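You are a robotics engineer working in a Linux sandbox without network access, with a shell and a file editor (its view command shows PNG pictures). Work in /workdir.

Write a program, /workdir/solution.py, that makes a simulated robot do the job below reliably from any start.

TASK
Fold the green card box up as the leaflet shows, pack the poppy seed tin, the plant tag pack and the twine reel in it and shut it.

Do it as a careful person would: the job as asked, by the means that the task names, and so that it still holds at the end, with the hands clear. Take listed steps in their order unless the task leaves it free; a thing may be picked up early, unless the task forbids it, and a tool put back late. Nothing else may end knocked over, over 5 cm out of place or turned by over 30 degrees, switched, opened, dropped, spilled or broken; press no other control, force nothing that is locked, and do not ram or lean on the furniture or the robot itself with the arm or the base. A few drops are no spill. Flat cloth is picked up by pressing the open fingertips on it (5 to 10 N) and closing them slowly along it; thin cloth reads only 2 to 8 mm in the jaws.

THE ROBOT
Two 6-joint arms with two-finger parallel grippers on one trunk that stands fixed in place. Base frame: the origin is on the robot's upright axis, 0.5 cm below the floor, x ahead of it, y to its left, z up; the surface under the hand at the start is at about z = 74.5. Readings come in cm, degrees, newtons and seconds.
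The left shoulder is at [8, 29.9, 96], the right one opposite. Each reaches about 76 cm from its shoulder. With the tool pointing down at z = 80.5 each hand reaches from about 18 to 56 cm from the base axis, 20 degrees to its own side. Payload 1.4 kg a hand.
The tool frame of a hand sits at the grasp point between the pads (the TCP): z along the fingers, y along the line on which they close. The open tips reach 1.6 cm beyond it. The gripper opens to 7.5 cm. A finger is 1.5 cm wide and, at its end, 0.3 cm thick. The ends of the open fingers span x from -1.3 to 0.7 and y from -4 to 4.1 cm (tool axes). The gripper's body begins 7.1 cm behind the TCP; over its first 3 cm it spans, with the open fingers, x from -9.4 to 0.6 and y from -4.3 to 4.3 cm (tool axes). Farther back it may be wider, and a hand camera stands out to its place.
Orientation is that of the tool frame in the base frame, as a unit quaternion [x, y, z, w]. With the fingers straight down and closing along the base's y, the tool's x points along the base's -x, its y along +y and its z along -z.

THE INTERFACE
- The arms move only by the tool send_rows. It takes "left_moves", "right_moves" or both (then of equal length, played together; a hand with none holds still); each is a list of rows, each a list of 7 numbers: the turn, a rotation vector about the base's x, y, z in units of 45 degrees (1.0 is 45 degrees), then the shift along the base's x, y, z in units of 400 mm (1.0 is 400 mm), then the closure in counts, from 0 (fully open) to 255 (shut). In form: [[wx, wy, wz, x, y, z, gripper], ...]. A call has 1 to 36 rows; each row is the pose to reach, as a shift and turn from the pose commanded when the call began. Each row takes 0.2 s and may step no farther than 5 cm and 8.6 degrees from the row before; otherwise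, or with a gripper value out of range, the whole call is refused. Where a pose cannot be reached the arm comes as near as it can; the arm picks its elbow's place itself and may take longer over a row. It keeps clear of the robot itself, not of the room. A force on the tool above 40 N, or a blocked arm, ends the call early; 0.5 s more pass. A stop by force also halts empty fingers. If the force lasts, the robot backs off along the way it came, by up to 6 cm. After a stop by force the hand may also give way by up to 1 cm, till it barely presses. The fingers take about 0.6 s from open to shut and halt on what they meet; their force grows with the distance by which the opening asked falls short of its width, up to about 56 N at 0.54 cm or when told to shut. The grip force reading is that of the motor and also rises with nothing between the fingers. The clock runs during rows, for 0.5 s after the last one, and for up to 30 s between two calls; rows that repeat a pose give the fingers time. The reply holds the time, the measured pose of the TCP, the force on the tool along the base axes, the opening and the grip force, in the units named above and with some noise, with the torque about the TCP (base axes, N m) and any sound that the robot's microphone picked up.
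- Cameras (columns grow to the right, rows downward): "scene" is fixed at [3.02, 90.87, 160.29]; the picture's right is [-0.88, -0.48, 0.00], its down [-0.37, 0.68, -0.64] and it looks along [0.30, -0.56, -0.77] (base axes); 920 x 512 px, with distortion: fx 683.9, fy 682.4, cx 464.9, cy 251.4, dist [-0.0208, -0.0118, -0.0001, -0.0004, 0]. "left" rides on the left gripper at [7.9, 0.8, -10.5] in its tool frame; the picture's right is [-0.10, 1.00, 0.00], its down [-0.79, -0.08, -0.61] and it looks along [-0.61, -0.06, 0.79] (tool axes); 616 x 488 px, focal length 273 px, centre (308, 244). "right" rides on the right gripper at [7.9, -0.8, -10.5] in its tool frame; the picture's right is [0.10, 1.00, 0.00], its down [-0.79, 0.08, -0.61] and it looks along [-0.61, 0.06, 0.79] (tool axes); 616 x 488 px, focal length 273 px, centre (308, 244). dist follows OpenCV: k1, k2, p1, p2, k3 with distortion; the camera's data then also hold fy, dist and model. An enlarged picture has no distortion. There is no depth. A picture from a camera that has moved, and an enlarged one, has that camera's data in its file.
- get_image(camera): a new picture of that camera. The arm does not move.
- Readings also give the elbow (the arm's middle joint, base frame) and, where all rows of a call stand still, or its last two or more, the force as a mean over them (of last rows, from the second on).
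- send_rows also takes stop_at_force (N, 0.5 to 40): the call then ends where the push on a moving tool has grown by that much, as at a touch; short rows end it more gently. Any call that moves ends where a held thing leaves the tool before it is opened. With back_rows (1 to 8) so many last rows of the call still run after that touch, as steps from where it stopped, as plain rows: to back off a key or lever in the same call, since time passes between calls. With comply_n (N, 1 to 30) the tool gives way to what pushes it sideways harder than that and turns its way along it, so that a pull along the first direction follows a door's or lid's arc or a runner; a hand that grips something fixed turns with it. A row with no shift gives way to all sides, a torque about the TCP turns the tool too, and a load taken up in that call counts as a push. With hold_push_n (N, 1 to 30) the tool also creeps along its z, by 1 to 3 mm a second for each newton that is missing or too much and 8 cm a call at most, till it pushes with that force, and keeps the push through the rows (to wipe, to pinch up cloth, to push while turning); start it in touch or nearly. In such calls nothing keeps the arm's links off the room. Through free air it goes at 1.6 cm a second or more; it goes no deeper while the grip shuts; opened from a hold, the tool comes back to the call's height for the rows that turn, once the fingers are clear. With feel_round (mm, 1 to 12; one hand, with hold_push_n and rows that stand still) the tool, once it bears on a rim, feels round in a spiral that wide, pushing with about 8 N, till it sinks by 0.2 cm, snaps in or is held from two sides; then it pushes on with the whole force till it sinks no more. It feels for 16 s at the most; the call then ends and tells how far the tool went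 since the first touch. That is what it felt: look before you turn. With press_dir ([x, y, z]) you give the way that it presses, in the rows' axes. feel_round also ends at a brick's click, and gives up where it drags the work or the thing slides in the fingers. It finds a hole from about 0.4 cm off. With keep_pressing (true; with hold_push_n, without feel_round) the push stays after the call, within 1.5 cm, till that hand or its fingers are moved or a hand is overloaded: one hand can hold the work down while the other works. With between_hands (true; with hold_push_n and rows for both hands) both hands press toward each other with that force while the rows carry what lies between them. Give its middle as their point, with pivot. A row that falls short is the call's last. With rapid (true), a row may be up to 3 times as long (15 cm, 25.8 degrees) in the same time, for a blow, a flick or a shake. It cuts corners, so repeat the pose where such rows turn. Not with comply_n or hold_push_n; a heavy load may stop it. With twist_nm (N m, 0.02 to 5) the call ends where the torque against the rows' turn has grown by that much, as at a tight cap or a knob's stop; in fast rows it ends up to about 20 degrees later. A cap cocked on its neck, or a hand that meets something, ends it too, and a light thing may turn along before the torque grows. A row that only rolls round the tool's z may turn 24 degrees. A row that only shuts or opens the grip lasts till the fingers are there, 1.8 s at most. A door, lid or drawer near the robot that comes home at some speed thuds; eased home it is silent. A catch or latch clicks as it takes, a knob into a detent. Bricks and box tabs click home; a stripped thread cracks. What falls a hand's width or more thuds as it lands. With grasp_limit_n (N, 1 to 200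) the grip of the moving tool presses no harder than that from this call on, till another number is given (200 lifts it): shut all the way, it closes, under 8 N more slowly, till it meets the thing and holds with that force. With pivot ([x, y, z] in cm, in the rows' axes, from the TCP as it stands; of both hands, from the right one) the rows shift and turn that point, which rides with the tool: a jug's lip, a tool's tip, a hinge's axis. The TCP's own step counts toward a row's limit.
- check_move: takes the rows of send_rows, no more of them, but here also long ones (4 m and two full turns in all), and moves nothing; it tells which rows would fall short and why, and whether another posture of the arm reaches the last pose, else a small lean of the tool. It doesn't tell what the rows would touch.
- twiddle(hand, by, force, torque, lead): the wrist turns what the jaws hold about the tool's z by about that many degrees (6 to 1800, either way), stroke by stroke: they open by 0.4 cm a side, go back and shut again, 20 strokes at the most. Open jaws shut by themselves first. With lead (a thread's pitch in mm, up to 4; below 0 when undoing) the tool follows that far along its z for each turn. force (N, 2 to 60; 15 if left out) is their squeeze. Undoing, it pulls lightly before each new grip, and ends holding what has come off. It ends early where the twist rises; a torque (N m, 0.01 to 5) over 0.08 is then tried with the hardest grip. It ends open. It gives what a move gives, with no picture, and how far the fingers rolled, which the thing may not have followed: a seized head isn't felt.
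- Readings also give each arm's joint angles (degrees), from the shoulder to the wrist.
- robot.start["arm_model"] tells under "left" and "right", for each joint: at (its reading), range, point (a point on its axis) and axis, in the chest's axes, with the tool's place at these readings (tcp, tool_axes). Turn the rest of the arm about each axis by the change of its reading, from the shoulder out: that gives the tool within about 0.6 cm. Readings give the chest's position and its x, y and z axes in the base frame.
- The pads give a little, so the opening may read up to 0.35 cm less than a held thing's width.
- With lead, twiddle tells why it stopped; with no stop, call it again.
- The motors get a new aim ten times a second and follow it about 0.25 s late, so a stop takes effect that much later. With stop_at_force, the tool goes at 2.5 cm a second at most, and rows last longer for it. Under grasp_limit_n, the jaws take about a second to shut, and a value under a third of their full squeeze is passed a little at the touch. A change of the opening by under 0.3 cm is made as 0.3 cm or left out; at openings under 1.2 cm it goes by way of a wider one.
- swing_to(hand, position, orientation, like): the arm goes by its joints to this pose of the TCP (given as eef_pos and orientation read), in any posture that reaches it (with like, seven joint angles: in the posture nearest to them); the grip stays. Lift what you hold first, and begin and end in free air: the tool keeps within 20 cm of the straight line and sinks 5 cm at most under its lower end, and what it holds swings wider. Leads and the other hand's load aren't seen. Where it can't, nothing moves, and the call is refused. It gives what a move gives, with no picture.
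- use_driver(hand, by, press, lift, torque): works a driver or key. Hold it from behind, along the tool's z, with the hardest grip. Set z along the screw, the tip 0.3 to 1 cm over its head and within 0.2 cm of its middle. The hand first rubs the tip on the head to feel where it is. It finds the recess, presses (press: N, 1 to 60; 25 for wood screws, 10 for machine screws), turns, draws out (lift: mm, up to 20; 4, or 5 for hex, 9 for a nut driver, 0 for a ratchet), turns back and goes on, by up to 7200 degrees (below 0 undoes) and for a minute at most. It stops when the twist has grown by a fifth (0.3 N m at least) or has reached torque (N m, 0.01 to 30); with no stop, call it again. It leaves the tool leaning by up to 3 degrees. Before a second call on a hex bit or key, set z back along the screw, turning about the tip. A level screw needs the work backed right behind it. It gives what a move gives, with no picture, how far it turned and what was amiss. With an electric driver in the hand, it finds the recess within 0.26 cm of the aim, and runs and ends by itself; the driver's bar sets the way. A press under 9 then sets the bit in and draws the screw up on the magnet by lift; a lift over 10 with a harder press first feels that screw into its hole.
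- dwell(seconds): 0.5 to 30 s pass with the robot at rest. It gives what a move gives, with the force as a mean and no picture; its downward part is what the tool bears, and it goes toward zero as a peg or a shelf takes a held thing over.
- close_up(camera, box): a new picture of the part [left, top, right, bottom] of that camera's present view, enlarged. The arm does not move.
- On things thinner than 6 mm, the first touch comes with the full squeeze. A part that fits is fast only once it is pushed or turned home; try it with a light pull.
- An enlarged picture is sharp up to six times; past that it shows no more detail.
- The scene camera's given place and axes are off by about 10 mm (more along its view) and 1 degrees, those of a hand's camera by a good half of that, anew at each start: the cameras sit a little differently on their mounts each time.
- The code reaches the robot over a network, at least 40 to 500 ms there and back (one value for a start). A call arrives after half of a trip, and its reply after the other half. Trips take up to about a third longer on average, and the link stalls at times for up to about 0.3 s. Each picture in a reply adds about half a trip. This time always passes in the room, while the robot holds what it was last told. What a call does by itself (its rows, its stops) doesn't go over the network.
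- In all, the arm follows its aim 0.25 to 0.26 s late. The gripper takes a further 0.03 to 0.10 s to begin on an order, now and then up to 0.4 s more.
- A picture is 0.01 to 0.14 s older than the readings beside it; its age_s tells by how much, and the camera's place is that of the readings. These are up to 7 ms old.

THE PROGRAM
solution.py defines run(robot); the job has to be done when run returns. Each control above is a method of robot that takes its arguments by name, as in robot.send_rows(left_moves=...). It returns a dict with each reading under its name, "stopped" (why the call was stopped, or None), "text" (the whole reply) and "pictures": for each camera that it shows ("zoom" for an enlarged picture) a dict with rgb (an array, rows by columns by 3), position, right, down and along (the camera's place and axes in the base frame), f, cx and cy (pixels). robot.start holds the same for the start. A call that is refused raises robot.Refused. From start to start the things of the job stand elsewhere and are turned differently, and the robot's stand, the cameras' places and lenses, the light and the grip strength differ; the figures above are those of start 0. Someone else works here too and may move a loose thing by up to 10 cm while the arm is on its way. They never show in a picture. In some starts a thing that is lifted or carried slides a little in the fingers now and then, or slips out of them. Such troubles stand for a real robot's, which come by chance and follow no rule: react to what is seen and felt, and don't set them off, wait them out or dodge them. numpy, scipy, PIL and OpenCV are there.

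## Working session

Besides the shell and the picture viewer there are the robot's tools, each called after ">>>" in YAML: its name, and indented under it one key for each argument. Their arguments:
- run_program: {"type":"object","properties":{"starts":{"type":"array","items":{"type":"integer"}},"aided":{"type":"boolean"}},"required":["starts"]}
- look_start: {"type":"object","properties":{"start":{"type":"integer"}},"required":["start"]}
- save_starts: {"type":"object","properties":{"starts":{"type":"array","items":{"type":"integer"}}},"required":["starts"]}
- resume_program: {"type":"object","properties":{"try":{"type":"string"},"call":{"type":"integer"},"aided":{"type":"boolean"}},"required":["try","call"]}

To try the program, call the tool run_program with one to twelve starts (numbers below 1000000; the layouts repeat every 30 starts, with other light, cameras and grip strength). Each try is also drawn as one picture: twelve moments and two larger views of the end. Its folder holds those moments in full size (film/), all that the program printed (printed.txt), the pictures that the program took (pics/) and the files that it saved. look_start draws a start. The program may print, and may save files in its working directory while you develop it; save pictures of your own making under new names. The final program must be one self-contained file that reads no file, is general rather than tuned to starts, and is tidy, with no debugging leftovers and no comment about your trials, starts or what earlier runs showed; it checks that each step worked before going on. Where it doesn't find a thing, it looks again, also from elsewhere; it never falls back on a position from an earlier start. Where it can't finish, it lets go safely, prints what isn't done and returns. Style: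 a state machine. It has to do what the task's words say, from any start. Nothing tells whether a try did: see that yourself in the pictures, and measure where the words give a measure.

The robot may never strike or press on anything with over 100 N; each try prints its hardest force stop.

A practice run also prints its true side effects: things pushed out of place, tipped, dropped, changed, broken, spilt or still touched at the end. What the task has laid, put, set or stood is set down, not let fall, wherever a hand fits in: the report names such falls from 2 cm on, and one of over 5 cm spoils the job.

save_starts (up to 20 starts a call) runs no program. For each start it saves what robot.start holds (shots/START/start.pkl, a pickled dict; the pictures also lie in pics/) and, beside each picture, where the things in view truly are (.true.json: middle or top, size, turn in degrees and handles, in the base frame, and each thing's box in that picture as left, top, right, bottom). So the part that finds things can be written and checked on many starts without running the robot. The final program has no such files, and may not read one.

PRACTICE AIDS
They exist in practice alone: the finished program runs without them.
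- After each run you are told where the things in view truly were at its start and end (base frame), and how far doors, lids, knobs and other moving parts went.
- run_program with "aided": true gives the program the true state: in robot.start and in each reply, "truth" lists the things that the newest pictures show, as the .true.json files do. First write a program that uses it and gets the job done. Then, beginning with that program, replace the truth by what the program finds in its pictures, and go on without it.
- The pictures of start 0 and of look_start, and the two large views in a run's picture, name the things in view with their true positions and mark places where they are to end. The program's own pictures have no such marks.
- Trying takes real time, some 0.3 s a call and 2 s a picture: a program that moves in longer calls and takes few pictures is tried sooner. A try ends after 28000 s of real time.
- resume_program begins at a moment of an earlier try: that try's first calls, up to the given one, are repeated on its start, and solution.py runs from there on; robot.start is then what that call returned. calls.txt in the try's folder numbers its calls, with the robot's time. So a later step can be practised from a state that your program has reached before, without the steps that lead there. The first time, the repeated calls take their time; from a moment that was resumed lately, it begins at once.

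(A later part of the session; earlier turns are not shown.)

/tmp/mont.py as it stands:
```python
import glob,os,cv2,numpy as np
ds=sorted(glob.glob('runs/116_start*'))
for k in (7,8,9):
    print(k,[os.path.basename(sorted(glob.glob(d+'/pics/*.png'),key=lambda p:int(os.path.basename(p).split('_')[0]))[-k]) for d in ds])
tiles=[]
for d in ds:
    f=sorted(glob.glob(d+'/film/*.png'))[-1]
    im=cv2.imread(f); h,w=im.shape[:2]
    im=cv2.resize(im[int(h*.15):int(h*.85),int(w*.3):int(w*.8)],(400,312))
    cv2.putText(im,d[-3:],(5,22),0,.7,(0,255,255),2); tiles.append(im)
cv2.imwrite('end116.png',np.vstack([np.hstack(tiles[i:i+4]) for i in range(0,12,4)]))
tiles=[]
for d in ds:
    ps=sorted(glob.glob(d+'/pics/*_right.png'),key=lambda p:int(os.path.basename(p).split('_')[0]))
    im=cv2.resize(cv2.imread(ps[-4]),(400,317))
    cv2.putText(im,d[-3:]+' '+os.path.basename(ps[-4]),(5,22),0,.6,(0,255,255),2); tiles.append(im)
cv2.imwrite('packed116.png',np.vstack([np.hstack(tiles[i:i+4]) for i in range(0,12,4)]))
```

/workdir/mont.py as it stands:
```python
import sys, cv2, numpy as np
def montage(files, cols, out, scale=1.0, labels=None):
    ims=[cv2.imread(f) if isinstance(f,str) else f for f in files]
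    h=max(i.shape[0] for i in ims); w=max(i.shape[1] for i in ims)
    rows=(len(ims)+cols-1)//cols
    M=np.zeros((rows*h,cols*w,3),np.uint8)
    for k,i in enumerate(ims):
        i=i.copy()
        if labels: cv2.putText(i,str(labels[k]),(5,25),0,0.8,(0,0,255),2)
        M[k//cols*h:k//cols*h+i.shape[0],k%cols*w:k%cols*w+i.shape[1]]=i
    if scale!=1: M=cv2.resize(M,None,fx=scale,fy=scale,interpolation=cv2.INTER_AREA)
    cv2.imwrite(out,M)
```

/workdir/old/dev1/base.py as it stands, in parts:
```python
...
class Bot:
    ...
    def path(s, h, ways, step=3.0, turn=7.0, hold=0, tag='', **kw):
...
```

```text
truly, at the start (base frame, cm): green card box middle [40.0, 6.4, 75.0], turned -91.0 degrees; poppy seed tin middle [28.1, -20.3, 76.2], turned -92.0 degrees; green card box inside top [40.1, 6.4, 75.1], turned -91.0 degrees; plant tag pack middle [36.7, -20.7, 76.1], turned -88.0 degrees; twine reel middle [45.2, -21.0, 76.2], turned -92.0 degrees; goods tray middle [36.7, -20.7, 75.4], turned -92.0 degrees; green card box inner wall middle [25.6, 6.6, 75.0], turned to 0.0 degrees (shut 90.0, open 0.0); green card box wall top middle [28.3, 6.6, 75.0], turned to -0.0 degrees (shut 90.0, open 0.0); green card box front wall middle [30.9, 6.6, 75.0], turned to -0.0 degrees (shut 90.0, open 0.0); green card box right front ear middle [30.6, -5.4, 75.0], turned to -0.0 degrees (shut 90.0, open 0.0); green card box right side middle [39.8, -5.6, 75.0], turned to 0.0 degrees (shut 90.0, open 0.0); green card box left front ear middle [30.9, 18.6, 75.0], turned to -0.0 degrees (shut 90.0, open 0.0); green card box right back ear middle [48.8, -5.7, 75.0], turned to 0.0 degrees (shut 90.0, open 0.0); green card box left side middle [40.2, 18.4, 75.0], turned to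 0.0 degrees (shut 90.0, open 0.0); green card box back wall middle [49.0, 6.3, 75.0], turned to -0.0 degrees (shut 90.0, open 0.0); green card box left back ear middle [49.1, 18.3, 75.0], turned to 0.0 degrees (shut 90.0, open 0.0)
truly, at the end (base frame, cm): green card box inside top [38.8, 10.4, 75.1], turned -93.0 degrees; green card box left side middle [39.1, 20.0, 77.3], turned to 91.4 degrees (shut 90.0, open 0.0); green card box left lid wing middle [39.6, 19.5, 77.6], turned to 93.3 degrees (shut 90.0, open 0.0); green card box wall top middle [32.3, 10.7, 79.7], turned to 93.4 degrees (shut 90.0, open 0.0); goods tray middle [36.7, -20.7, 75.4], turned -92.0 degrees; green card box lid middle [39.4, 10.4, 79.3], turned to 95.5 degrees (shut 90.0, open 0.0); green card box front wall middle [32.0, 10.7, 77.3], turned to 89.4 degrees (shut 90.0, open 0.0); green card box inner wall middle [32.7, 10.7, 77.3], turned to 85.8 degrees (shut 90.0, open 0.0); green card box lid flap middle [33.2, 10.7, 77.1], turned to 84.1 degrees (shut 90.0, open 0.0); green card box back wall middle [45.4, 10.1, 77.3], turned to 87.5 degrees (shut 90.0, open 0.0); moisture meter middle [16.6, -72.6, 91.9], turned 88.0 degrees; seed box leaflet middle [63.7, 41.8, 88.1], turned -94.0 degrees; green card box right side middle [38.2, 0.8, 77.3], turned to 89.8 degrees (shut 90.0, open 0.0)
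truly, parts that move: green card box inner wall turns from 90 (shut) to 0 (open) degrees: 0 at the start, 0 to 109.8 on the way, 85.8 at the end; green card box wall top turns from 90 (shut) to 0 (open) degrees: -0 at the start, -0 to 98.3 on the way, 93.4 at the end; green card box front wall turns from 90 (shut) to 0 (open) degrees: -0 at the start, -0 to 90.7 on the way, 89.4 at the end; green card box right front ear turns from 90 (shut) to 0 (open) degrees: -0 at the start, -7.3 to 124.7 on the way, 89.6 at the end; green card box right side turns from 90 (shut) to 0 (open) degrees: 0 at the start, 0 to 138 on the way, 89.8 at the end; green card box left front ear turns from 90 (shut) to 0 (open) degrees: -0 at the start, -10.8 to 121.7 on the way, 89.6 at the end; green card box right back ear turns from 90 (shut) to 0 (open) degrees: 0 at the start, -7.3 to 154.1 on the way, 89.6 at the end; green card box left side turns from 90 (shut) to 0 (open) degrees: 0 at the start, 0 to 139.6 on the way, 91.4 at the end

start 149: the program ran to its end; ended at 1021 s after 726 calls; force stops 0; side effects: none; picture: runs/117_start149/film.png
truly, at the start (base frame, cm): green card box middle [43.4, 13.9, 74.0], turned -88.0 degrees; poppy seed tin middle [30.5, -12.7, 75.2], turned -91.0 degrees; green card box inside top [43.5, 14.0, 74.2], turned -88.0 degrees; plant tag pack middle [39.6, -12.9, 75.1], turned -87.0 degrees; twine reel middle [48.7, -13.0, 75.3], turned -91.0 degrees; goods tray middle [39.6, -12.9, 74.5], turned -91.0 degrees; green card box wall top middle [31.6, 13.5, 74.0], turned to -0.0 degrees (shut 90.0, open 0.0); green card box inner wall middle [29.0, 13.4, 74.0], turned to 0.0 degrees (shut 90.0, open 0.0); green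 card box front wall middle [34.3, 13.6, 74.0], turned to -0.0 degrees (shut 90.0, open 0.0); green card box right front ear middle [34.6, 1.6, 74.0], turned to -0.0 degrees (shut 90.0, open 0.0); green card box right side middle [43.8, 1.9, 74.0], turned to 0.0 degrees (shut 90.0, open 0.0); green card box left front ear middle [33.7, 25.6, 74.0], turned to -0.0 degrees (shut 90.0, open 0.0); green card box left side middle [42.9, 26.0, 74.0], turned to 0.0 degrees (shut 90.0, open 0.0); green card box right back ear middle [52.8, 2.3, 74.0], turned to 0.0 degrees (shut 90.0, open 0.0); green card box back wall middle [52.4, 14.3, 74.0], turned to -0.0 degrees (shut 90.0, open 0.0); green card box left back ear middle [51.9, 26.3, 74.0], turned to 0.0 degrees (shut 90.0, open 0.0)
truly, at the end (base frame, cm): green card box inside top [37.5, 12.0, 74.2], turned -88.0 degrees; green card box left side middle [37.1, 21.6, 76.4], turned to 91.1 degrees (shut 90.0, open 0.0); green card box left lid wing middle [37.6, 21.1, 76.6], turned to 92.7 degrees (shut 90.0, open 0.0); green card box wall top middle [31.0, 11.8, 78.7], turned to 92.4 degrees (shut 90.0, open 0.0); moisture meter middle [20.6, -65.3, 90.8], turned 89.0 degrees; green card box lid middle [38.0, 12.0, 78.4], turned to 95.5 degrees (shut 90.0, open 0.0); green card box front wall middle [30.6, 11.8, 76.4], turned to 89.4 degrees (shut 90.0, open 0.0); green card box lid flap middle [31.8, 11.8, 76.1], turned to 84.1 degrees (shut 90.0, open 0.0); goods tray middle [39.6, -12.9, 74.5], turned -91.0 degrees; green card box back wall middle [44.1, 12.2, 76.4], turned to 87.5 degrees (shut 90.0, open 0.0); green card box right side middle [37.6, 2.3, 76.4], turned to 89.8 degrees (shut 90.0, open 0.0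); seedling tray middle [47.5, -70.0, 93.1], turned 89.0 degrees
truly, parts that move: green card box wall top turns from 90 (shut) to 0 (open) degrees: -0 at the start, -0 to 98.4 on the way, 92.4 at the end; green card box inner wall turns from 90 (shut) to 0 (open) degrees: 0 at the start, 0 to 105.6 on the way, 86.8 at the end; green card box front wall turns from 90 (shut) to 0 (open) degrees: -0 at the start, -0 to 90.6 on the way, 89.4 at the end; green card box right front ear turns from 90 (shut) to 0 (open) degrees: -0 at the start, -8.9 to 118.6 on the way, 89.6 at the end; green card box right side turns from 90 (shut) to 0 (open) degrees: 0 at the start, 0 to 138.8 on the way, 89.8 at the end; green card box left front ear turns from 90 (shut) to 0 (open) degrees: -0 at the start, -18.2 to 124.9 on the way, 89.6 at the end; green card box left side turns from 90 (shut) to 0 (open) degrees: 0 at the start, 0 to 142.7 on the way, 91.1 at the end; green card box right back ear turns from 90 (shut) to 0 (open) degrees: 0 at the start, -8.9 to 160.5 on the way, 89.4 at the end

start 150: the program ran to its end; ended at 1147 s after 764 calls; force stops 0; side effects: none; picture: runs/117_start150/film.png
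truly, at the start (base frame, cm): green card box middle [35.3, 22.9, 74.6], turned -87.0 degrees; poppy seed tin middle [25.6, -6.9, 75.9], turned -83.0 degrees; green card box inside top [35.5, 22.9, 74.8], turned -87.0 degrees; plant tag pack middle [33.9, -5.9, 75.8], turned -79.0 degrees; twine reel middle [42.2, -5.0, 75.9], turned -83.0 degrees; goods tray middle [33.9, -5.9, 75.0], turned -83.0 degrees; green card box front wall middle [26.3, 22.3, 74.6], turned to -0.0 degrees (shut 90.0, open 0.0); green card box wall top middle [23.6, 22.1, 74.6], turned to -0.0 degrees (shut 90.0, open 0.0); green card box left front ear middle [25.4, 34.3, 74.6], turned to -0.0 degrees (shut 90.0, open 0.0); green card box right front ear middle [26.8, 10.3, 74.6], turned to -0.0 degrees (shut 90.0, open 0.0); green card box left side middle [34.6, 34.9, 74.6], turned to 0.0 degrees (shut 90.0, open 0.0); green card box inner wall middle [21.0, 22.0, 74.6], turned to 0.0 degrees (shut 90.0, open 0.0); green card box right side middle [36.1, 10.9, 74.6], turned to 0.0 degrees (shut 90.0, open 0.0); green card box back wall middle [44.3, 23.4, 74.6], turned to -0.0 degrees (shut 90.0, open 0.0); green card box left back ear middle [43.6, 35.4, 74.6], turned to 0.0 degrees (shut 90.0, open 0.0); green card box right back ear middle [45.0, 11.4, 74.6], turned to 0.0 degrees (shut 90.0, open 0.0)
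truly, at the end (base frame, cm): green card box left side middle [38.8, 25.6, 77.0], turned to 90.0 degrees (shut 90.0, open 0.0); moisture meter middle [22.2, -60.4, 91.5], turned 97.0 degrees; green card box left lid wing middle [39.3, 25.1, 77.2], turned to 92.6 degrees (shut 90.0, open 0.0); green card box wall top middle [32.4, 16.0, 79.4], turned to 84.9 degrees (shut 90.0, open 0.0); green card box lid middle [39.5, 16.0, 79.0], turned to 95.5 degrees (shut 90.0, open 0.0); green card box inner wall middle [32.8, 16.0, 77.1], turned to 94.1 degrees (shut 90.0, open 0.0); green card box front wall middle [32.1, 16.0, 77.0], turned to 89.4 degrees (shut 90.0, open 0.0); green card box lid flap middle [33.2, 16.0, 76.8], turned to 84.1 degrees (shut 90.0, open 0.0); green card box back wall middle [45.5, 15.9, 77.0], turned to 87.5 degrees (shut 90.0, open 0.0); green card box right side middle [38.7, 6.3, 77.0], turned to 89.8 degrees (shut 90.0, open 0.0); goods tray middle [33.9, -6.0, 75.0], turned -83.0 degrees; seedling tray middle [49.5, -61.5, 94.2], turned 97.0 degrees; seed box leaflet middle [58.5, 60.2, 87.7], turned -95.0 degrees
truly, parts that move: green card box front wall turns from 90 (shut) to 0 (open) degrees: -0 at the start, -0 to 90.6 on the way, 89.4 at the end; green card box wall top turns from 90 (shut) to 0 (open) degrees: -0 at the start, -0 to 98.3 on the way, 84.9 at the end; green card box left front ear turns from 90 (shut) to 0 (open) degrees: -0 at the start, -16.5 to 134.1 on the way, 89.6 at the end; green card box right front ear turns from 90 (shut) to 0 (open) degrees: -0 at the start, -9.7 to 112.8 on the way, 89.6 at the end; green card box left side turns from 90 (shut) to 0 (open) degrees: 0 at the start, 0 to 142 on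 the way, 90 at the end; green card box inner wall turns from 90 (shut) to 0 (open) degrees: 0 at the start, 0 to 107.7 on the way, 94.1 at the end; green card box right side turns from 90 (shut) to 0 (open) degrees: 0 at the start, 0 to 139.1 on the way, 89.8 at the end; green card box back wall turns from 90 (shut) to 0 (open) degrees: -0 at the start, -0.7 to 90.6 on the way, 87.5 at the end

start 151: the program ran to its end; ended at 1113 s after 794 calls; force stops 0; side effects: none; picture: runs/117_start151/film.png
truly, at the start (base frame, cm): green card box middle [48.8, 17.5, 73.6], turned -85.0 degrees; poppy seed tin middle [41.2, -9.2, 74.7], turned -85.0 degrees; green card box inside top [48.9, 17.5, 73.7], turned -85.0 degrees; plant tag pack middle [49.4, -8.5, 74.7], turned -81.0 degrees; twine reel middle [57.5, -7.9, 74.9], turned -85.0 degrees; moisture meter middle [35.8, -62.6, 90.4], turned 95.0 degrees; green card box inner wall middle [34.4, 16.3, 73.6], turned to 0.0 degrees (shut 90.0, open 0.0); green card box wall top middle [37.1, 16.5, 73.6], turned to -0.0 degrees (shut 90.0, open 0.0); green card box front wall middle [39.8, 16.8, 73.6], turned to -0.0 degrees (shut 90.0, open 0.0); green card box left front ear middle [38.6, 28.7, 73.6], turned to -0.0 degrees (shut 90.0, open 0.0); green card box right front ear middle [40.5, 4.8, 73.6], turned to -0.0 degrees (shut 90.0, open 0.0); green card box left side middle [47.8, 29.5, 73.6], turned to 0.0 degrees (shut 90.0, open 0.0); green card box right side middle [49.7, 5.5, 73.6], turned to 0.0 degrees (shut 90.0, open 0.0); green card box back wall middle [57.7, 18.3, 73.6], turned to -0.0 degrees (shut 90.0, open 0.0); green card box left back ear middle [56.7, 30.2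, 73.6], turned to 0.0 degrees (shut 90.0, open 0.0); seedling tray middle [63.0, -64.6, 92.7], turned 95.0 degrees
truly, at the end (base frame, cm): green card box middle [39.8, 13.4, 73.6], turned -92.0 degrees; green card box inside top [40.0, 13.4, 73.7], turned -92.0 degrees; green card box left lid wing middle [40.6, 22.5, 76.6], turned to 93.0 degrees (shut 90.0, open 0.0); green card box left side middle [40.2, 23.0, 75.9], turned to 90.6 degrees (shut 90.0, open 0.0); moisture meter middle [35.8, -62.6, 90.4], turned 95.0 degrees; green card box wall top middle [33.5, 13.7, 78.3], turned to 92.6 degrees (shut 90.0, open 0.0); green card box lid middle [40.5, 13.4, 78.3], turned to 92.5 degrees (shut 90.0, open 0.0); green card box lid flap middle [34.3, 13.6, 76.4], turned to 87.1 degrees (shut 90.0, open 0.0); green card box front wall middle [33.1, 13.7, 75.9], turned to 89.4 degrees (shut 90.0, open 0.0); green card box inner wall middle [33.9, 13.6, 75.9], turned to 86.5 degrees (shut 90.0, open 0.0); green card box back wall middle [46.6, 13.1, 75.9], turned to 87.3 degrees (shut 90.0, open 0.0); green card box right lid wing middle [39.9, 4.1, 76.6], turned to 88.5 degrees (shut 90.0, open 0.0); green card box right side middle [39.4, 3.7, 75.9], turned to 89.6 degrees (shut 90.0, open 0.0); copper watering jug middle [15.1, -70.6, 95.7], turned -65.0 degrees; goods tray middle [49.6, -8.5, 74.0], turned -85.0 degrees
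truly, parts that move: green card box inner wall turns from 90 (shut) to 0 (open) degrees: 0 at the start, 0 to 107.4 on the way, 86.5 at the end; green card box wall top turns from 90 (shut) to 0 (open) degrees: -0 at the start, -0 to 98.2 on the way, 92.6 at the end; green card box front wall turns from 90 (shut) to 0 (open) degrees: -0 at the start, -0 to 90.6 on the way, 89.4 at the end; green card box left front ear turns from 90 (shut) to 0 (open) degrees: -0 at the start, -13 to 129.9 on the way, 89.6 at the end; green card box right front ear turns from 90 (shut) to 0 (open) degrees: -0 at the start, -6.5 to 114.2 on the way, 89.6 at the end; green card box left side turns from 90 (shut) to 0 (open) degrees: 0 at the start, 0 to 140.7 on the way, 90.6 at the end; green card box right side turns from 90 (shut) to 0 (open) degrees: 0 at the start, 0 to 137.6 on the way, 89.6 at the end; green card box back wall turns from 90 (shut) to 0 (open) degrees: -0 at the start, -1 to 90.6 on the way, 87.3 at the end

start 152: the program ran to its end; ended at 1143 s after 768 calls; force stops 0; side effects: none; picture: runs/117_start152/film.png
truly, at the start (base frame, cm): green card box middle [40.4, 12.1, 75.1], turned -95.0 degrees; poppy seed tin middle [23.1, -12.8, 76.2], turned -96.0 degrees; green card box inside top [40.6, 12.1, 75.2], turned -95.0 degrees; plant tag pack middle [31.8, -13.7, 76.3], turned -92.0 degrees; twine reel middle [40.4, -14.6, 76.3], turned -96.0 degrees; goods tray middle [31.8, -13.7, 75.5], turned -96.0 degrees; green card box right front ear middle [30.1, 1.0, 75.1], turned to -0.0 degrees (shut 90.0, open 0.0); green card box right side middle [39.3, 0.1, 75.1], turned to 0.0 degrees (shut 90.0, open 0.0); green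 card box inner wall middle [26.1, 13.4, 75.1], turned to 0.0 degrees (shut 90.0, open 0.0); green card box wall top middle [28.7, 13.2, 75.1], turned to -0.0 degrees (shut 90.0, open 0.0); green card box front wall middle [31.4, 12.9, 75.1], turned to -0.0 degrees (shut 90.0, open 0.0); green card box right back ear middle [48.2, -0.6, 75.1], turned to 0.0 degrees (shut 90.0, open 0.0); green card box left front ear middle [32.3, 24.9, 75.1], turned to -0.0 degrees (shut 90.0, open 0.0); green card box left side middle [41.5, 24.1, 75.1], turned to 0.0 degrees (shut 90.0, open 0.0); green card box right lid wing middle [57.1, -0.4, 75.1], turned to 0.0 degrees (shut 90.0, open 0.0); green card box back wall middle [49.4, 11.3, 75.1], turned to -0.0 degrees (shut 90.0, open 0.0)
truly, at the end (base frame, cm): green card box inside top [38.6, 11.4, 75.2], turned -90.0 degrees; green card box left side middle [38.4, 21.0, 77.5], turned to 91.0 degrees (shut 90.0, open 0.0); green card box left lid wing middle [38.9, 20.5, 77.7], turned to 92.8 degrees (shut 90.0, open 0.0); green card box wall top middle [32.1, 11.4, 79.8], turned to 91.2 degrees (shut 90.0, open 0.0); green card box lid middle [39.1, 11.4, 79.5], turned to 95.5 degrees (shut 90.0, open 0.0); green card box front wall middle [31.7, 11.4, 77.5], turned to 89.4 degrees (shut 90.0, open 0.0); green card box lid flap middle [32.9, 11.4, 77.2], turned to 84.1 degrees (shut 90.0, open 0.0); goods tray middle [31.8, -13.7, 75.5], turned -96.0 degrees; green card box back wall middle [45.2, 11.4, 77.5], turned to 87.5 degrees (shut 90.0, open 0.0); moisture meter middle [8.3, -64.3, 92.0], turned 84.0 degrees; seed box leaflet middle [57.7, 46.7, 88.2], turned -99.0 degrees; green card box right side middle [38.4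, 1.7, 77.5], turned to 89.8 degrees (shut 90.0, open 0.0)
truly, parts that move: green card box right front ear turns from 90 (shut) to 0 (open) degrees: -0 at the start, -9.6 to 115.3 on the way, 89.6 at the end; green card box right side turns from 90 (shut) to 0 (open) degrees: 0 at the start, 0 to 139.1 on the way, 89.8 at the end; green card box inner wall turns from 90 (shut) to 0 (open) degrees: 0 at the start, 0 to 110 on the way, 88 at the end; green card box wall top turns from 90 (shut) to 0 (open) degrees: -0 at the start, -0 to 98.4 on the way, 91.2 at the end; green card box front wall turns from 90 (shut) to 0 (open) degrees: -0 at the start, -0 to 90.6 on the way, 89.4 at the end; green card box right back ear turns from 90 (shut) to 0 (open) degrees: 0 at the start, -9.6 to 157.6 on the way, 89.4 at the end; green card box left front ear turns from 90 (shut) to 0 (open) degrees: -0 at the start, -19.3 to 133.4 on the way, 89.6 at the end; green card box left side turns from 90 (shut) to 0 (open) degrees: 0 at the start, 0 to 143.1 on the way, 91 at the end

start 153: the program ran to its end; ended at 1059 s after 822 calls; force stops 0; side effects: none; picture: runs/117_start153/film.png
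truly, at the start (base frame, cm): green card box middle [39.2, 28.5, 75.0], turned -19.0 degrees; poppy seed tin middle [31.1, -6.5, 76.2], turned -93.0 degrees; green card box inside top [39.3, 28.7, 75.2], turned -19.0 degrees; plant tag pack middle [39.9, -7.1, 76.1], turned -89.0 degrees; twine reel middle [48.8, -7.6, 76.2], turned -93.0 degrees; moisture meter middle [18.8, -58.6, 91.9], turned 87.0 degrees; green card box left front ear middle [24.9, 23.7, 75.0], turned to -0.0 degrees (shut 90.0, open 0.0); green card box left side middle [27.9, 32.5, 75.0], turned to 0.0 degrees (shut 90.0, open 0.0); green card box front wall middle [36.3, 20.0, 75.0], turned to -0.0 degrees (shut 90.0, open 0.0); green card box wall top middle [35.4, 17.4, 75.0], turned to -0.0 degrees (shut 90.0, open 0.0); green card box inner wall middle [34.5, 15.0, 75.0], turned to -0.0 degrees (shut 90.0, open 0.0); seedling tray middle [45.4, -64.5, 94.3], turned 87.0 degrees; green card box left back ear middle [30.8, 40.9, 75.0], turned to 0.0 degrees (shut 90.0, open 0.0); green card box back wall middle [42.2, 37.0, 75.0], turned to -0.0 degrees (shut 90.0, open 0.0); green card box right front ear middle [47.5, 15.8, 75.0], turned to -0.0 degrees (shut 90.0, open 0.0); green card box right side middle [50.6, 24.6, 75.0], turned to 0.0 degrees (shut 90.0, open 0.0)
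truly, at the end (base frame, cm): green card box inside top [38.8, 13.3, 75.2], turned -91.0 degrees; green card box left side middle [38.8, 22.9, 77.4], turned to 91.3 degrees (shut 90.0, open 0.0); green card box left lid wing middle [39.3, 22.4, 77.6], turned to 93.1 degrees (shut 90.0, open 0.0); green card box wall top middle [32.3, 13.4, 79.7], turned to 87.9 degrees (shut 90.0, open 0.0); green card box front wall middle [31.9, 13.4, 77.4], turned to 89.4 degrees (shut 90.0, open 0.0); green card box lid middle [39.3, 13.3, 79.4], turned to 95.5 degrees (shut 90.0, open 0.0); green card box lid flap middle [33.1, 13.4, 77.2], turned to 84.1 degrees (shut 90.0, open 0.0); green card box back wall middle [45.4, 13.2, 77.4], turned to 87.5 degrees (shut 90.0, open 0.0); goods tray middle [39.9, -7.1, 75.5], turned -93.0 degrees; green card box right side middle [38.5, 3.7, 77.4], turned to 89.8 degrees (shut 90.0, open 0.0); seedling tray middle [45.4, -64.5, 94.3], turned 87.0 degrees; copper watering jug middle [-2.8, -63.7, 97.1], turned -73.0 degrees
truly, parts that move: green card box left front ear turns from 90 (shut) to 0 (open) degrees: -0 at the start, -13.2 to 130 on the way, 89.6 at the end; green card box left side turns from 90 (shut) to 0 (open) degrees: 0 at the start, 0 to 140.8 on the way, 91.3 at the end; green card box front wall turns from 90 (shut) to 0 (open) degrees: -0 at the start, -0 to 90.6 on the way, 89.4 at the end; green card box wall top turns from 90 (shut) to 0 (open) degrees: -0 at the start, -0.1 to 98.5 on the way, 87.9 at the end; green card box inner wall turns from 90 (shut) to 0 (open) degrees: -0 at the start, -0 to 109.6 on the way, 91.2 at the end; green card box left back ear turns from 90 (shut) to 0 (open) degrees: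 0 at the start, -13.2 to 156.7 on the way, 89.5 at the end; green card box back wall turns from 90 (shut) to 0 (open) degrees: -0 at the start, -0.7 to 90.6 on the way, 87.5 at the end; green card box right front ear turns from 90 (shut) to 0 (open) degrees: -0 at the start, -13.2 to 110.1 on the way, 89.6 at the end

start 154: the program ran to its end; ended at 1139 s after 779 calls; force stops 0; side effects: none; picture: runs/117_start154/film.png
truly, at the start (base frame, cm): green card box middle [45.6, 27.3, 73.5], turned -94.0 degrees; poppy seed tin middle [33.5, -1.8, 74.6], turned -86.0 degrees; green card box inside top [45.8, 27.3, 73.6], turned -94.0 degrees; plant tag pack middle [41.8, -1.1, 74.6], turned -82.0 degrees; twine reel middle [50.1, -0.5, 74.7], turned -86.0 degrees; moisture meter middle [27.9, -55.1, 90.3], turned 94.0 degrees; green card box front wall middle [36.6, 27.9, 73.5], turned to -0.0 degrees (shut 90.0, open 0.0); green card box wall top middle [33.9, 28.1, 73.5], turned to -0.0 degrees (shut 90.0, open 0.0); green card box inner wall middle [31.3, 28.3, 73.5], turned to 0.0 degrees (shut 90.0, open 0.0); seedling tray middle [55.2, -57.3, 92.5], turned 94.0 degrees; green card box left front ear middle [37.2, 39.9, 73.5], turned to -0.0 degrees (shut 90.0, open 0.0); green card box left side middle [46.4, 39.3, 73.5], turned to 0.0 degrees (shut 90.0, open 0.0); green card box right front ear middle [35.6, 16.0, 73.5], turned to -0.0 degrees (shut 90.0, open 0.0); green card box back wall middle [54.6, 26.7, 73.5], turned to -0.0 degrees (shut 90.0, open 0.0); green card box right side middle [44.8, 15.3, 73.5], turned to 0.0 degrees (shut 90.0, open 0.0); green card box left back ear middle [55.4, 38.7, 73.5], turned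 to 0.0 degrees (shut 90.0, open 0.0)
truly, at the end (base frame, cm): moisture meter middle [27.9, -55.1, 90.3], turned 94.0 degrees; green card box wall top middle [30.8, 19.5, 78.2], turned to 90.5 degrees (shut 90.0, open 0.0); green card box left side middle [37.1, 29.2, 75.8], turned to 90.1 degrees (shut 90.0, open 0.0); green card box left lid wing middle [37.6, 28.7, 76.1], turned to 92.8 degrees (shut 90.0, open 0.0); green card box lid middle [37.8, 19.6, 77.8], turned to 95.5 degrees (shut 90.0, open 0.0); green card box front wall middle [30.5, 19.5, 75.8], turned to 89.4 degrees (shut 90.0, open 0.0); green card box lid flap middle [31.6, 19.5, 75.6], turned to 84.1 degrees (shut 90.0, open 0.0); green card box back wall middle [43.9, 19.6, 75.8], turned to 87.5 degrees (shut 90.0, open 0.0); green card box right side middle [37.2, 9.9, 75.8], turned to 89.8 degrees (shut 90.0, open 0.0); seedling tray middle [55.2, -57.3, 92.5], turned 94.0 degrees; copper watering jug middle [7.2, -63.1, 95.6], turned -66.0 degrees; goods tray middle [42.0, -1.3, 73.9], turned -86.0 degrees
truly, parts that move: green card box front wall turns from 90 (shut) to 0 (open) degrees: -0 at the start, -0 to 90.6 on the way, 89.4 at the end; green card box wall top turns from 90 (shut) to 0 (open) degrees: -0 at the start, -0 to 98.2 on the way, 90.5 at the end; green card box inner wall turns from 90 (shut) to 0 (open) degrees: 0 at the start, 0 to 109.2 on the way, 88.7 at the end; green card box left front ear turns from 90 (shut) to 0 (open) degrees: -0 at the start, -17.2 to 128.7 on the way, 89.6 at the end; green card box left side turns from 90 (shut) to 0 (open) degrees: 0 at the start, 0 to 142.2 on the way, 90.1 at the end; green card box right front ear turns from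 90 (shut) to 0 (open) degrees: -0 at the start, -8.1 to 113.3 on the way, 89.6 at the end; green card box back wall turns from 90 (shut) to 0 (open) degrees: -0 at the start, -0.8 to 90.6 on the way, 87.5 at the end; green card box right side turns from 90 (shut) to 0 (open) degrees: 0 at the start, 0 to 138.4 on the way, 89.8 at the end

start 156: the program ran to its end; ended at 964 s after 766 calls; force stops 0; side effects: none; picture: runs/117_start156/film.png
truly, at the start (base frame, cm): green card box middle [37.8, 21.5, 74.8], turned -105.0 degrees; poppy seed tin middle [25.2, -8.9, 76.1], turned -89.0 degrees; green card box inside top [37.9, 21.4, 75.0], turned -105.0 degrees; plant tag pack middle [33.5, -8.8, 76.0], turned -85.0 degrees; twine reel middle [41.8, -8.7, 76.1], turned -89.0 degrees; goods tray middle [33.5, -8.8, 75.3], turned -89.0 degrees; green card box front wall middle [29.1, 23.9, 74.8], turned to -0.0 degrees (shut 90.0, open 0.0); green card box right front ear middle [25.7, 12.4, 74.8], turned to -0.0 degrees (shut 90.0, open 0.0); green card box wall top middle [26.5, 24.6, 74.8], turned to -0.0 degrees (shut 90.0, open 0.0); green card box inner wall middle [23.9, 25.3, 74.8], turned to 0.0 degrees (shut 90.0, open 0.0); green card box right side middle [34.6, 9.9, 74.8], turned to 0.0 degrees (shut 90.0, open 0.0); green card box left front ear middle [32.0, 35.5, 74.8], turned to -0.0 degrees (shut 90.0, open 0.0); green card box back wall middle [46.5, 19.1, 74.8], turned to -0.0 degrees (shut 90.0, open 0.0); green card box right back ear middle [43.2, 7.5, 74.8], turned to 0.0 degrees (shut 90.0, open 0.0); green card box left side middle [41.0, 33.1, 74.8], turned to 0.0 degrees (shut 90.0, open 0.0); green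 card box left back ear middle [49.6, 30.7, 74.8], turned to 0.0 degrees (shut 90.0, open 0.0)
truly, at the end (base frame, cm): green card box left side middle [36.8, 21.5, 77.2], turned to 91.5 degrees (shut 90.0, open 0.0); green card box left lid wing middle [37.3, 21.0, 77.5], turned to 92.9 degrees (shut 90.0, open 0.0); moisture meter middle [16.1, -61.8, 91.6], turned 91.0 degrees; green card box wall top middle [30.8, 11.7, 79.6], turned to 87.9 degrees (shut 90.0, open 0.0); green card box lid middle [37.9, 11.9, 79.2], turned to 95.5 degrees (shut 90.0, open 0.0); green card box front wall middle [30.5, 11.7, 77.2], turned to 89.4 degrees (shut 90.0, open 0.0); green card box lid flap middle [31.6, 11.7, 77.0], turned to 84.2 degrees (shut 90.0, open 0.0); green card box back wall middle [43.9, 12.2, 77.2], turned to 87.5 degrees (shut 90.0, open 0.0); goods tray middle [33.5, -8.8, 75.3], turned -89.0 degrees; seedling tray middle [43.2, -65.7, 94.2], turned 91.0 degrees; green card box right side middle [37.5, 2.3, 77.2], turned to 89.8 degrees (shut 90.0, open 0.0); seed box leaflet middle [63.8, 53.9, 88.0], turned -103.0 degrees
truly, parts that move: green card box front wall turns from 90 (shut) to 0 (open) degrees: -0 at the start, -0 to 90.6 on the way, 89.4 at the end; green card box right front ear turns from 90 (shut) to 0 (open) degrees: -0 at the start, -14.8 to 116.5 on the way, 89.6 at the end; green card box wall top turns from 90 (shut) to 0 (open) degrees: -0 at the start, -0 to 98.3 on the way, 87.9 at the end; green card box inner wall turns from 90 (shut) to 0 (open) degrees: 0 at the start, 0 to 110.5 on the way, 91.2 at the end; green card box right side turns from 90 (shut) to 0 (open) degrees: 0 at the start, 0 to 141.6 on the way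, 89.8 at the end; green card box left front ear turns from 90 (shut) to 0 (open) degrees: -0 at the start, -17.3 to 130 on the way, 89.6 at the end; green card box back wall turns from 90 (shut) to 0 (open) degrees: -0 at the start, -0.8 to 90.6 on the way, 87.5 at the end; green card box right back ear turns from 90 (shut) to 0 (open) degrees: 0 at the start, -14.8 to 165.9 on the way, 89.5 at the end

start 157: the program ran to its end; ended at 1095 s after 772 calls; force stops 0; side effects: none; picture: runs/117_start157/film.png
truly, at the start (base frame, cm): green card box middle [50.1, 26.8, 74.4], turned -94.0 degrees; poppy seed tin middle [41.1, -3.1, 75.6], turned -86.0 degrees; green card box inside top [50.2, 26.8, 74.5], turned -94.0 degrees; plant tag pack middle [49.0, -2.5, 75.5], turned -82.0 degrees; twine reel middle [56.9, -1.9, 75.7], turned -86.0 degrees; moisture meter middle [34.9, -56.4, 91.3], turned 94.0 degrees; green card box inner wall middle [35.8, 27.7, 74.4], turned to 0.0 degrees (shut 90.0, open 0.0); green card box wall top middle [38.4, 27.6, 74.4], turned to -0.0 degrees (shut 90.0, open 0.0); green card box front wall middle [41.1, 27.4, 74.4], turned to -0.0 degrees (shut 90.0, open 0.0); green card box right front ear middle [40.0, 15.4, 74.4], turned to -0.0 degrees (shut 90.0, open 0.0); green card box left front ear middle [41.7, 39.4, 74.4], turned to -0.0 degrees (shut 90.0, open 0.0); green card box right side middle [49.3, 14.8, 74.4], turned to 0.0 degrees (shut 90.0, open 0.0); green card box left side middle [50.9, 38.8, 74.4], turned to 0.0 degrees (shut 90.0, open 0.0); seedling tray middle [62.2, -58.7, 93.7], turned 94.0 degrees; green card box back wall middle [59.1, 26.2, 74.4], turned to -0.0 degrees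 (shut 90.0, open 0.0); green card box right back ear middle [58.2, 14.2, 74.4], turned to 0.0 degrees (shut 90.0, open 0.0)
truly, at the end (base frame, cm): green card box inside top [37.7, 17.8, 74.5], turned -89.0 degrees; moisture meter middle [34.9, -56.4, 91.3], turned 94.0 degrees; green card box left side middle [37.3, 27.4, 76.8], turned to 91.1 degrees (shut 90.0, open 0.0); green card box left lid wing middle [37.9, 27.0, 77.0], turned to 92.8 degrees (shut 90.0, open 0.0); green card box wall top middle [31.2, 17.7, 79.1], turned to 91.2 degrees (shut 90.0, open 0.0); green card box lid middle [38.3, 17.8, 78.8], turned to 95.5 degrees (shut 90.0, open 0.0); green card box front wall middle [30.9, 17.7, 76.8], turned to 89.4 degrees (shut 90.0, open 0.0); green card box lid flap middle [32.0, 17.7, 76.5], turned to 84.1 degrees (shut 90.0, open 0.0); green card box back wall middle [44.3, 18.0, 76.8], turned to 87.5 degrees (shut 90.0, open 0.0); green card box right side middle [37.8, 8.2, 76.8], turned to 89.8 degrees (shut 90.0, open 0.0); copper watering jug middle [14.2, -64.3, 96.5], turned -66.0 degrees; goods tray middle [49.0, -2.5, 74.8], turned -86.0 degrees; seedling tray middle [62.2, -58.7, 93.7], turned 94.0 degrees
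truly, parts that move: green card box inner wall turns from 90 (shut) to 0 (open) degrees: 0 at the start, 0 to 105.5 on the way, 87.9 at the end; green card box wall top turns from 90 (shut) to 0 (open) degrees: -0 at the start, -0 to 98.6 on the way, 91.2 at the end; green card box front wall turns from 90 (shut) to 0 (open) degrees: -0 at the start, -0 to 90.6 on the way, 89.4 at the end; green card box right front ear turns from 90 (shut) to 0 (open) degrees: -0 at the start, -10.3 to 111.9 on the way, 89.6 at the end; green card box left front ear turns from 90 (shut) to 0 (open) degrees: -0 at the start, -27.9 to 124.9 on the way, 89.6 at the end; green card box right side turns from 90 (shut) to 0 (open) degrees: 0 at the start, 0 to 139.4 on the way, 89.8 at the end; green card box left side turns from 90 (shut) to 0 (open) degrees: 0 at the start, 0 to 146.6 on the way, 91.1 at the end; green card box back wall turns from 90 (shut) to 0 (open) degrees: -0 at the start, -0.8 to 90.6 on the way, 87.5 at the end
```

```bash
cd /workdir && sed -i 's/116/117/g' /tmp/mont.py && python3 /tmp/mont.py >/dev/null && python3 - <<'E'
import glob,os,cv2,numpy as np
a=cv2.imread('packed117.png'); b=cv2.imread('end117.png')
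cv2.imwrite('both117.png',cv2.resize(np.vstack([a,b]),None,fx=.8,fy=.8,interpolation=cv2.INTER_AREA))
rows=[]
for s in (151,157):
    d=f'runs/117_start{s}'
    ps=sorted(glob.glob(d+'/pics/*.png'),key=lambda p:int(os.path.basename(p).split('_')[0]))
    t=[]
    for p in ps[-4:]:
        im=cv2.imread(p); im=cv2.resize(im[20:340,130:530],(450,360)); cv2.putText(im,f'{s} '+os.path.basename(p),(5,22),0,.6,(0,255,255),2); t.append(im)
    rows.append(np.hstack(t))
cv2.imwrite('lid151.png',np.vstack(rows))
E
for d in runs/117_start*; do cut -c1-200 $d/printed.txt; done; grep -n "def press_home" -A32 solution.py; grep -n "def press_lid" -A22 solution.py
```

```text
pack_reel: the fingers have not got hold of the twine reel
1748:    def press_home(self):
1749-        self.press_lid(self.left)
1750-        self.aside(self.right)
1751-        self.look(self.left)
1752-        return self.shut_lid
1753-
1754-    # troubles and the end
1755-
1756-    def recover(self):
1757-        """Get the hands free and see how things stand, then take the interrupted step up again."""
1758-        self.release()
1759-        if self.interrupted != "find_blank":
1760-            inner, outer = sorted(self.bot.arms, key=lambda arm: (arm.tip()[0] - self.box.p)[1] * arm.side)
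1761-            with contextlib.suppress(OutOfReach):
1762-                self.aside(inner)
1763-            self.aside(outer)
1764-            self.aside(inner)
1765-            self.look(self.left)
1766-        return self.shut_lid if self.interrupted in ("tuck_flap", "press_home") else getattr(self, self.interrupted)
1767-
1768-    def finish(self):
1769-        self.park(self.left)
1770-        self.park(self.right)
1771-
1772-    def give_up(self):
1773-        """Let go, draw the hands away and tell what is left to do."""
1774-        for step in (self.release, self.finish):
1775-            with contextlib.suppress(Trouble):
1776-                step()
1777-        done = {"fold up the box": self.folded}
1778-        for name in SLOTS:
1779-            done[f"pack the {name}"] = self.folded and name in self.goods and self.leeway(self.goods[name]) > -1
1780-        done["shut the box"] = self.folded and self.lid_turn() > 175
1480:    def press_lid(self, arm):
1481-        """Press the lid home and keep it there while its creases settle."""
1482-        ways = [self.on_lid(arm, 89, th, 3.0, lean=-5) for th in np.linspace(75, 93, 10)]
1483-        if np.linalg.norm(arm.tip()[0] - ways[-1]["p"]) > 4:
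1484-            arm.move(*self.travel(arm, dict(ways[0], force=NO_FORCE)), *ways[:7])
1485-        arm.move(*ways[7:], dict(force=-13 * Z, n=4))
1486-        self.bot.wait(10.0)
1487-        arm.move(*[dict(w, force=NO_FORCE) for w in ways[::-1]])
1488-        self.box = self.box.but({"back": 88, "lid": 93, "tuck": 86})
1489-
1490-
1491-# ---------------------------------------------------------------- the job
1492-
1493-SLOTS = {TIN: (2.6, 4.4), PACK: (-2.3, 0.0), REEL: (2.6, -4.2)}
1494-MOST_VISITS = collections.defaultdict(lambda: 7, place_blank=16, recover=14)
1495-FRONT_SHAPES = [dict(front=52, top=52, inner=60), dict(front=50, top=40, inner=5), dict(front=45, top=10, inner=5)]
1496-LID_SHAPES = [{"back": 28, "lid": 1}, {"back": 49, "lid": 42}, {"back": 88, "lid": 80}, {"back": 88, "lid": 93}]
1497-
1498-
1499-class Job(Moves):
1500-    """The states of the job. Each returns the state to go on with: the next one only once its step is seen to be done."""
1501-
1502-    def __init__(self, bot):
```

View /workdir/both117.png

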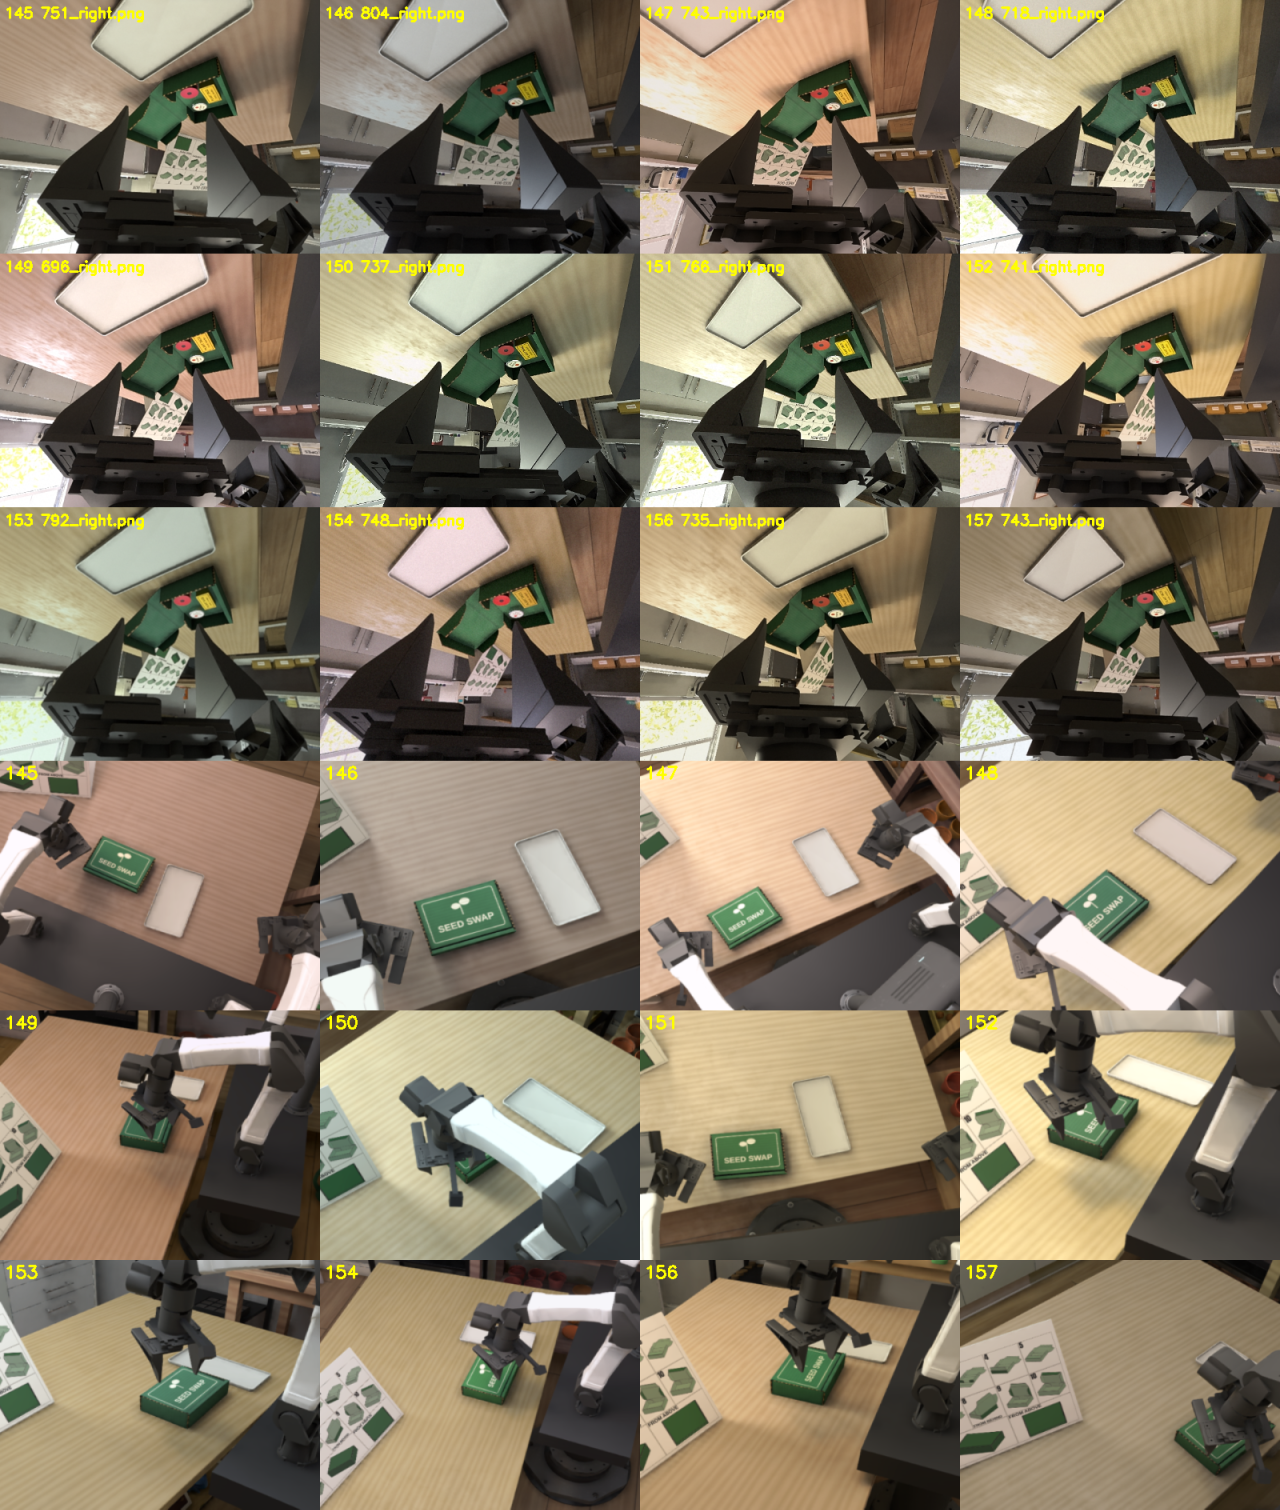

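View /workdir/lid151.png

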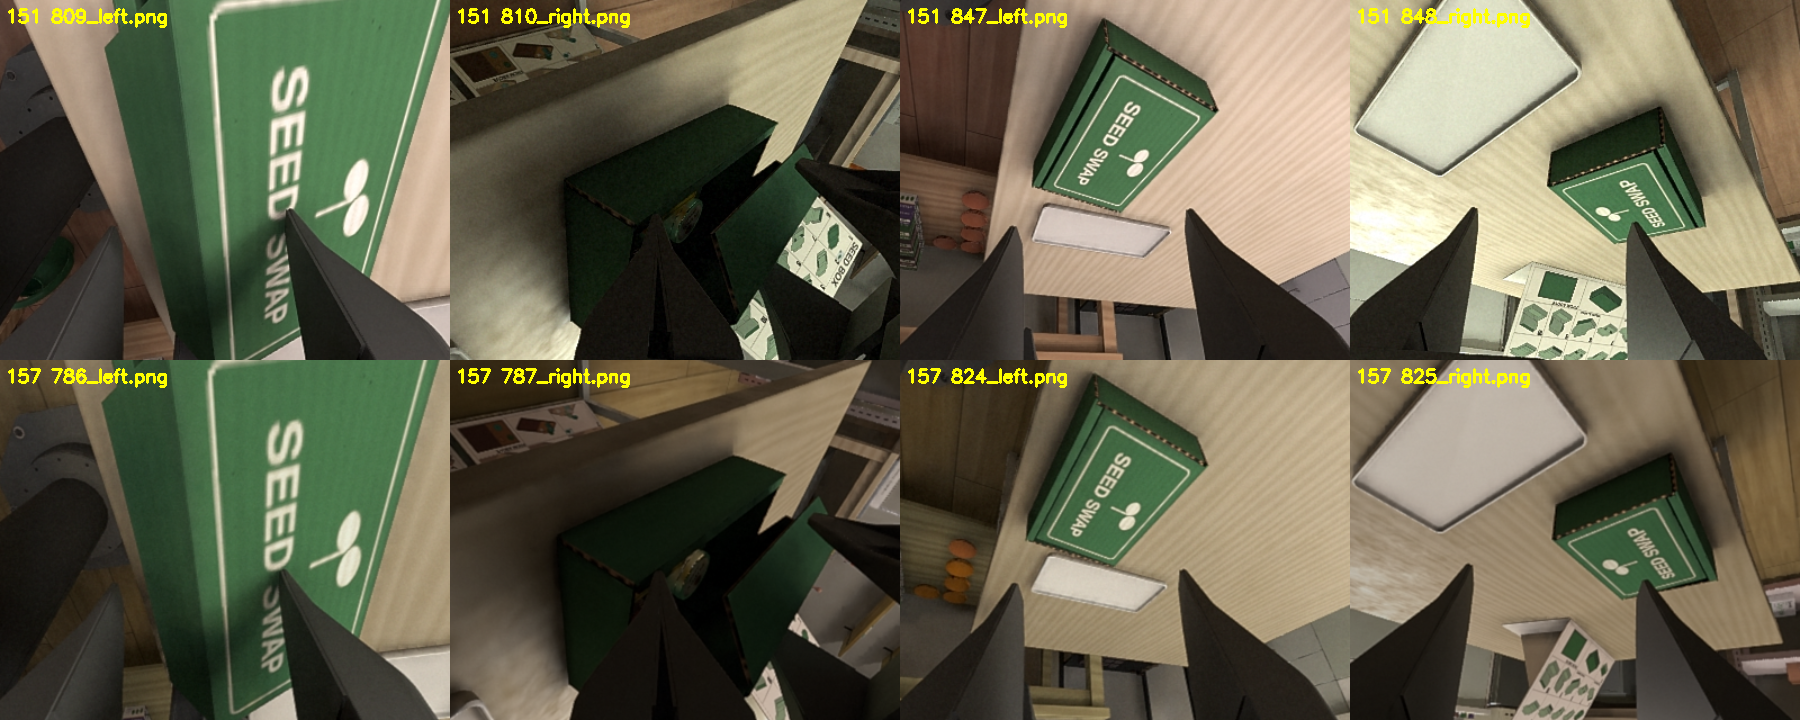

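```bash
cd /workdir && cmp solution.py runs/117_start157/solution.py && cmp solution.py runs/116_start135/solution.py && echo "solution.py is the tested file"; for d in runs/{9[5-9],10[0-9],11[0-5]}_start*; do [ -d $d ] && [ ! -f $d/notes.txt ] && echo "$d $(grep -c . $d/printed.txt) $(grep -h 'Not done' $d/printed.txt | cut -c1-60)"; done | awk '{split($1,a,"[/_]"); n[a[2]]++; if ($3=="Not") print} END{for(k in n) print k, n[k]}'; for d in runs/10[01]_start*; do grep -q "Not done" $d/printed.txt && { echo $d; head -2 $d/printed.txt | cut -c1-140; }; done; ls -d runs/10[2-8]_* runs/11[01]_* 2>/dev/null | tr '\n' ' '
```

```text
solution.py is the tested file
runs/100_start115 8 Not done: pack the plant tag pack, pack the twine reel, shut
runs/101_start112 6 Not done: fold up the box, pack the poppy seed tin, pack the
runs/101_start115 7 Not done: pack the plant tag pack, pack the twine reel, shut
runs/112_start132 16 Not done: fold up the box, pack the poppy seed tin, pack the
100 12
101 12
112 12
113 1
114 1
runs/100_start115
pack_tags: the plant tag pack is no longer where it was
pack_tags: the plant tag pack is no longer where it was
runs/101_start112
right_side: stopped in row 6 (right hand): the force on the tool passed its limit at 40 N (the readings are from after the stop); the comman
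front_wall: stopped in row 2 (left hand): the force on the tool passed its limit at 40 N (the readings are from after the stop); the command
runs/101_start115
pack_tin: a finger has come down on the poppy seed tin
pack_tin: a finger has come down on the poppy seed tin
runs/102_start112 runs/102_start113 runs/102_start115 runs/103_start115 runs/104_start112 runs/105_start112 runs/106_start112 runs/107_start112 runs/108_start112 runs/110_start180 runs/111_start182 
```

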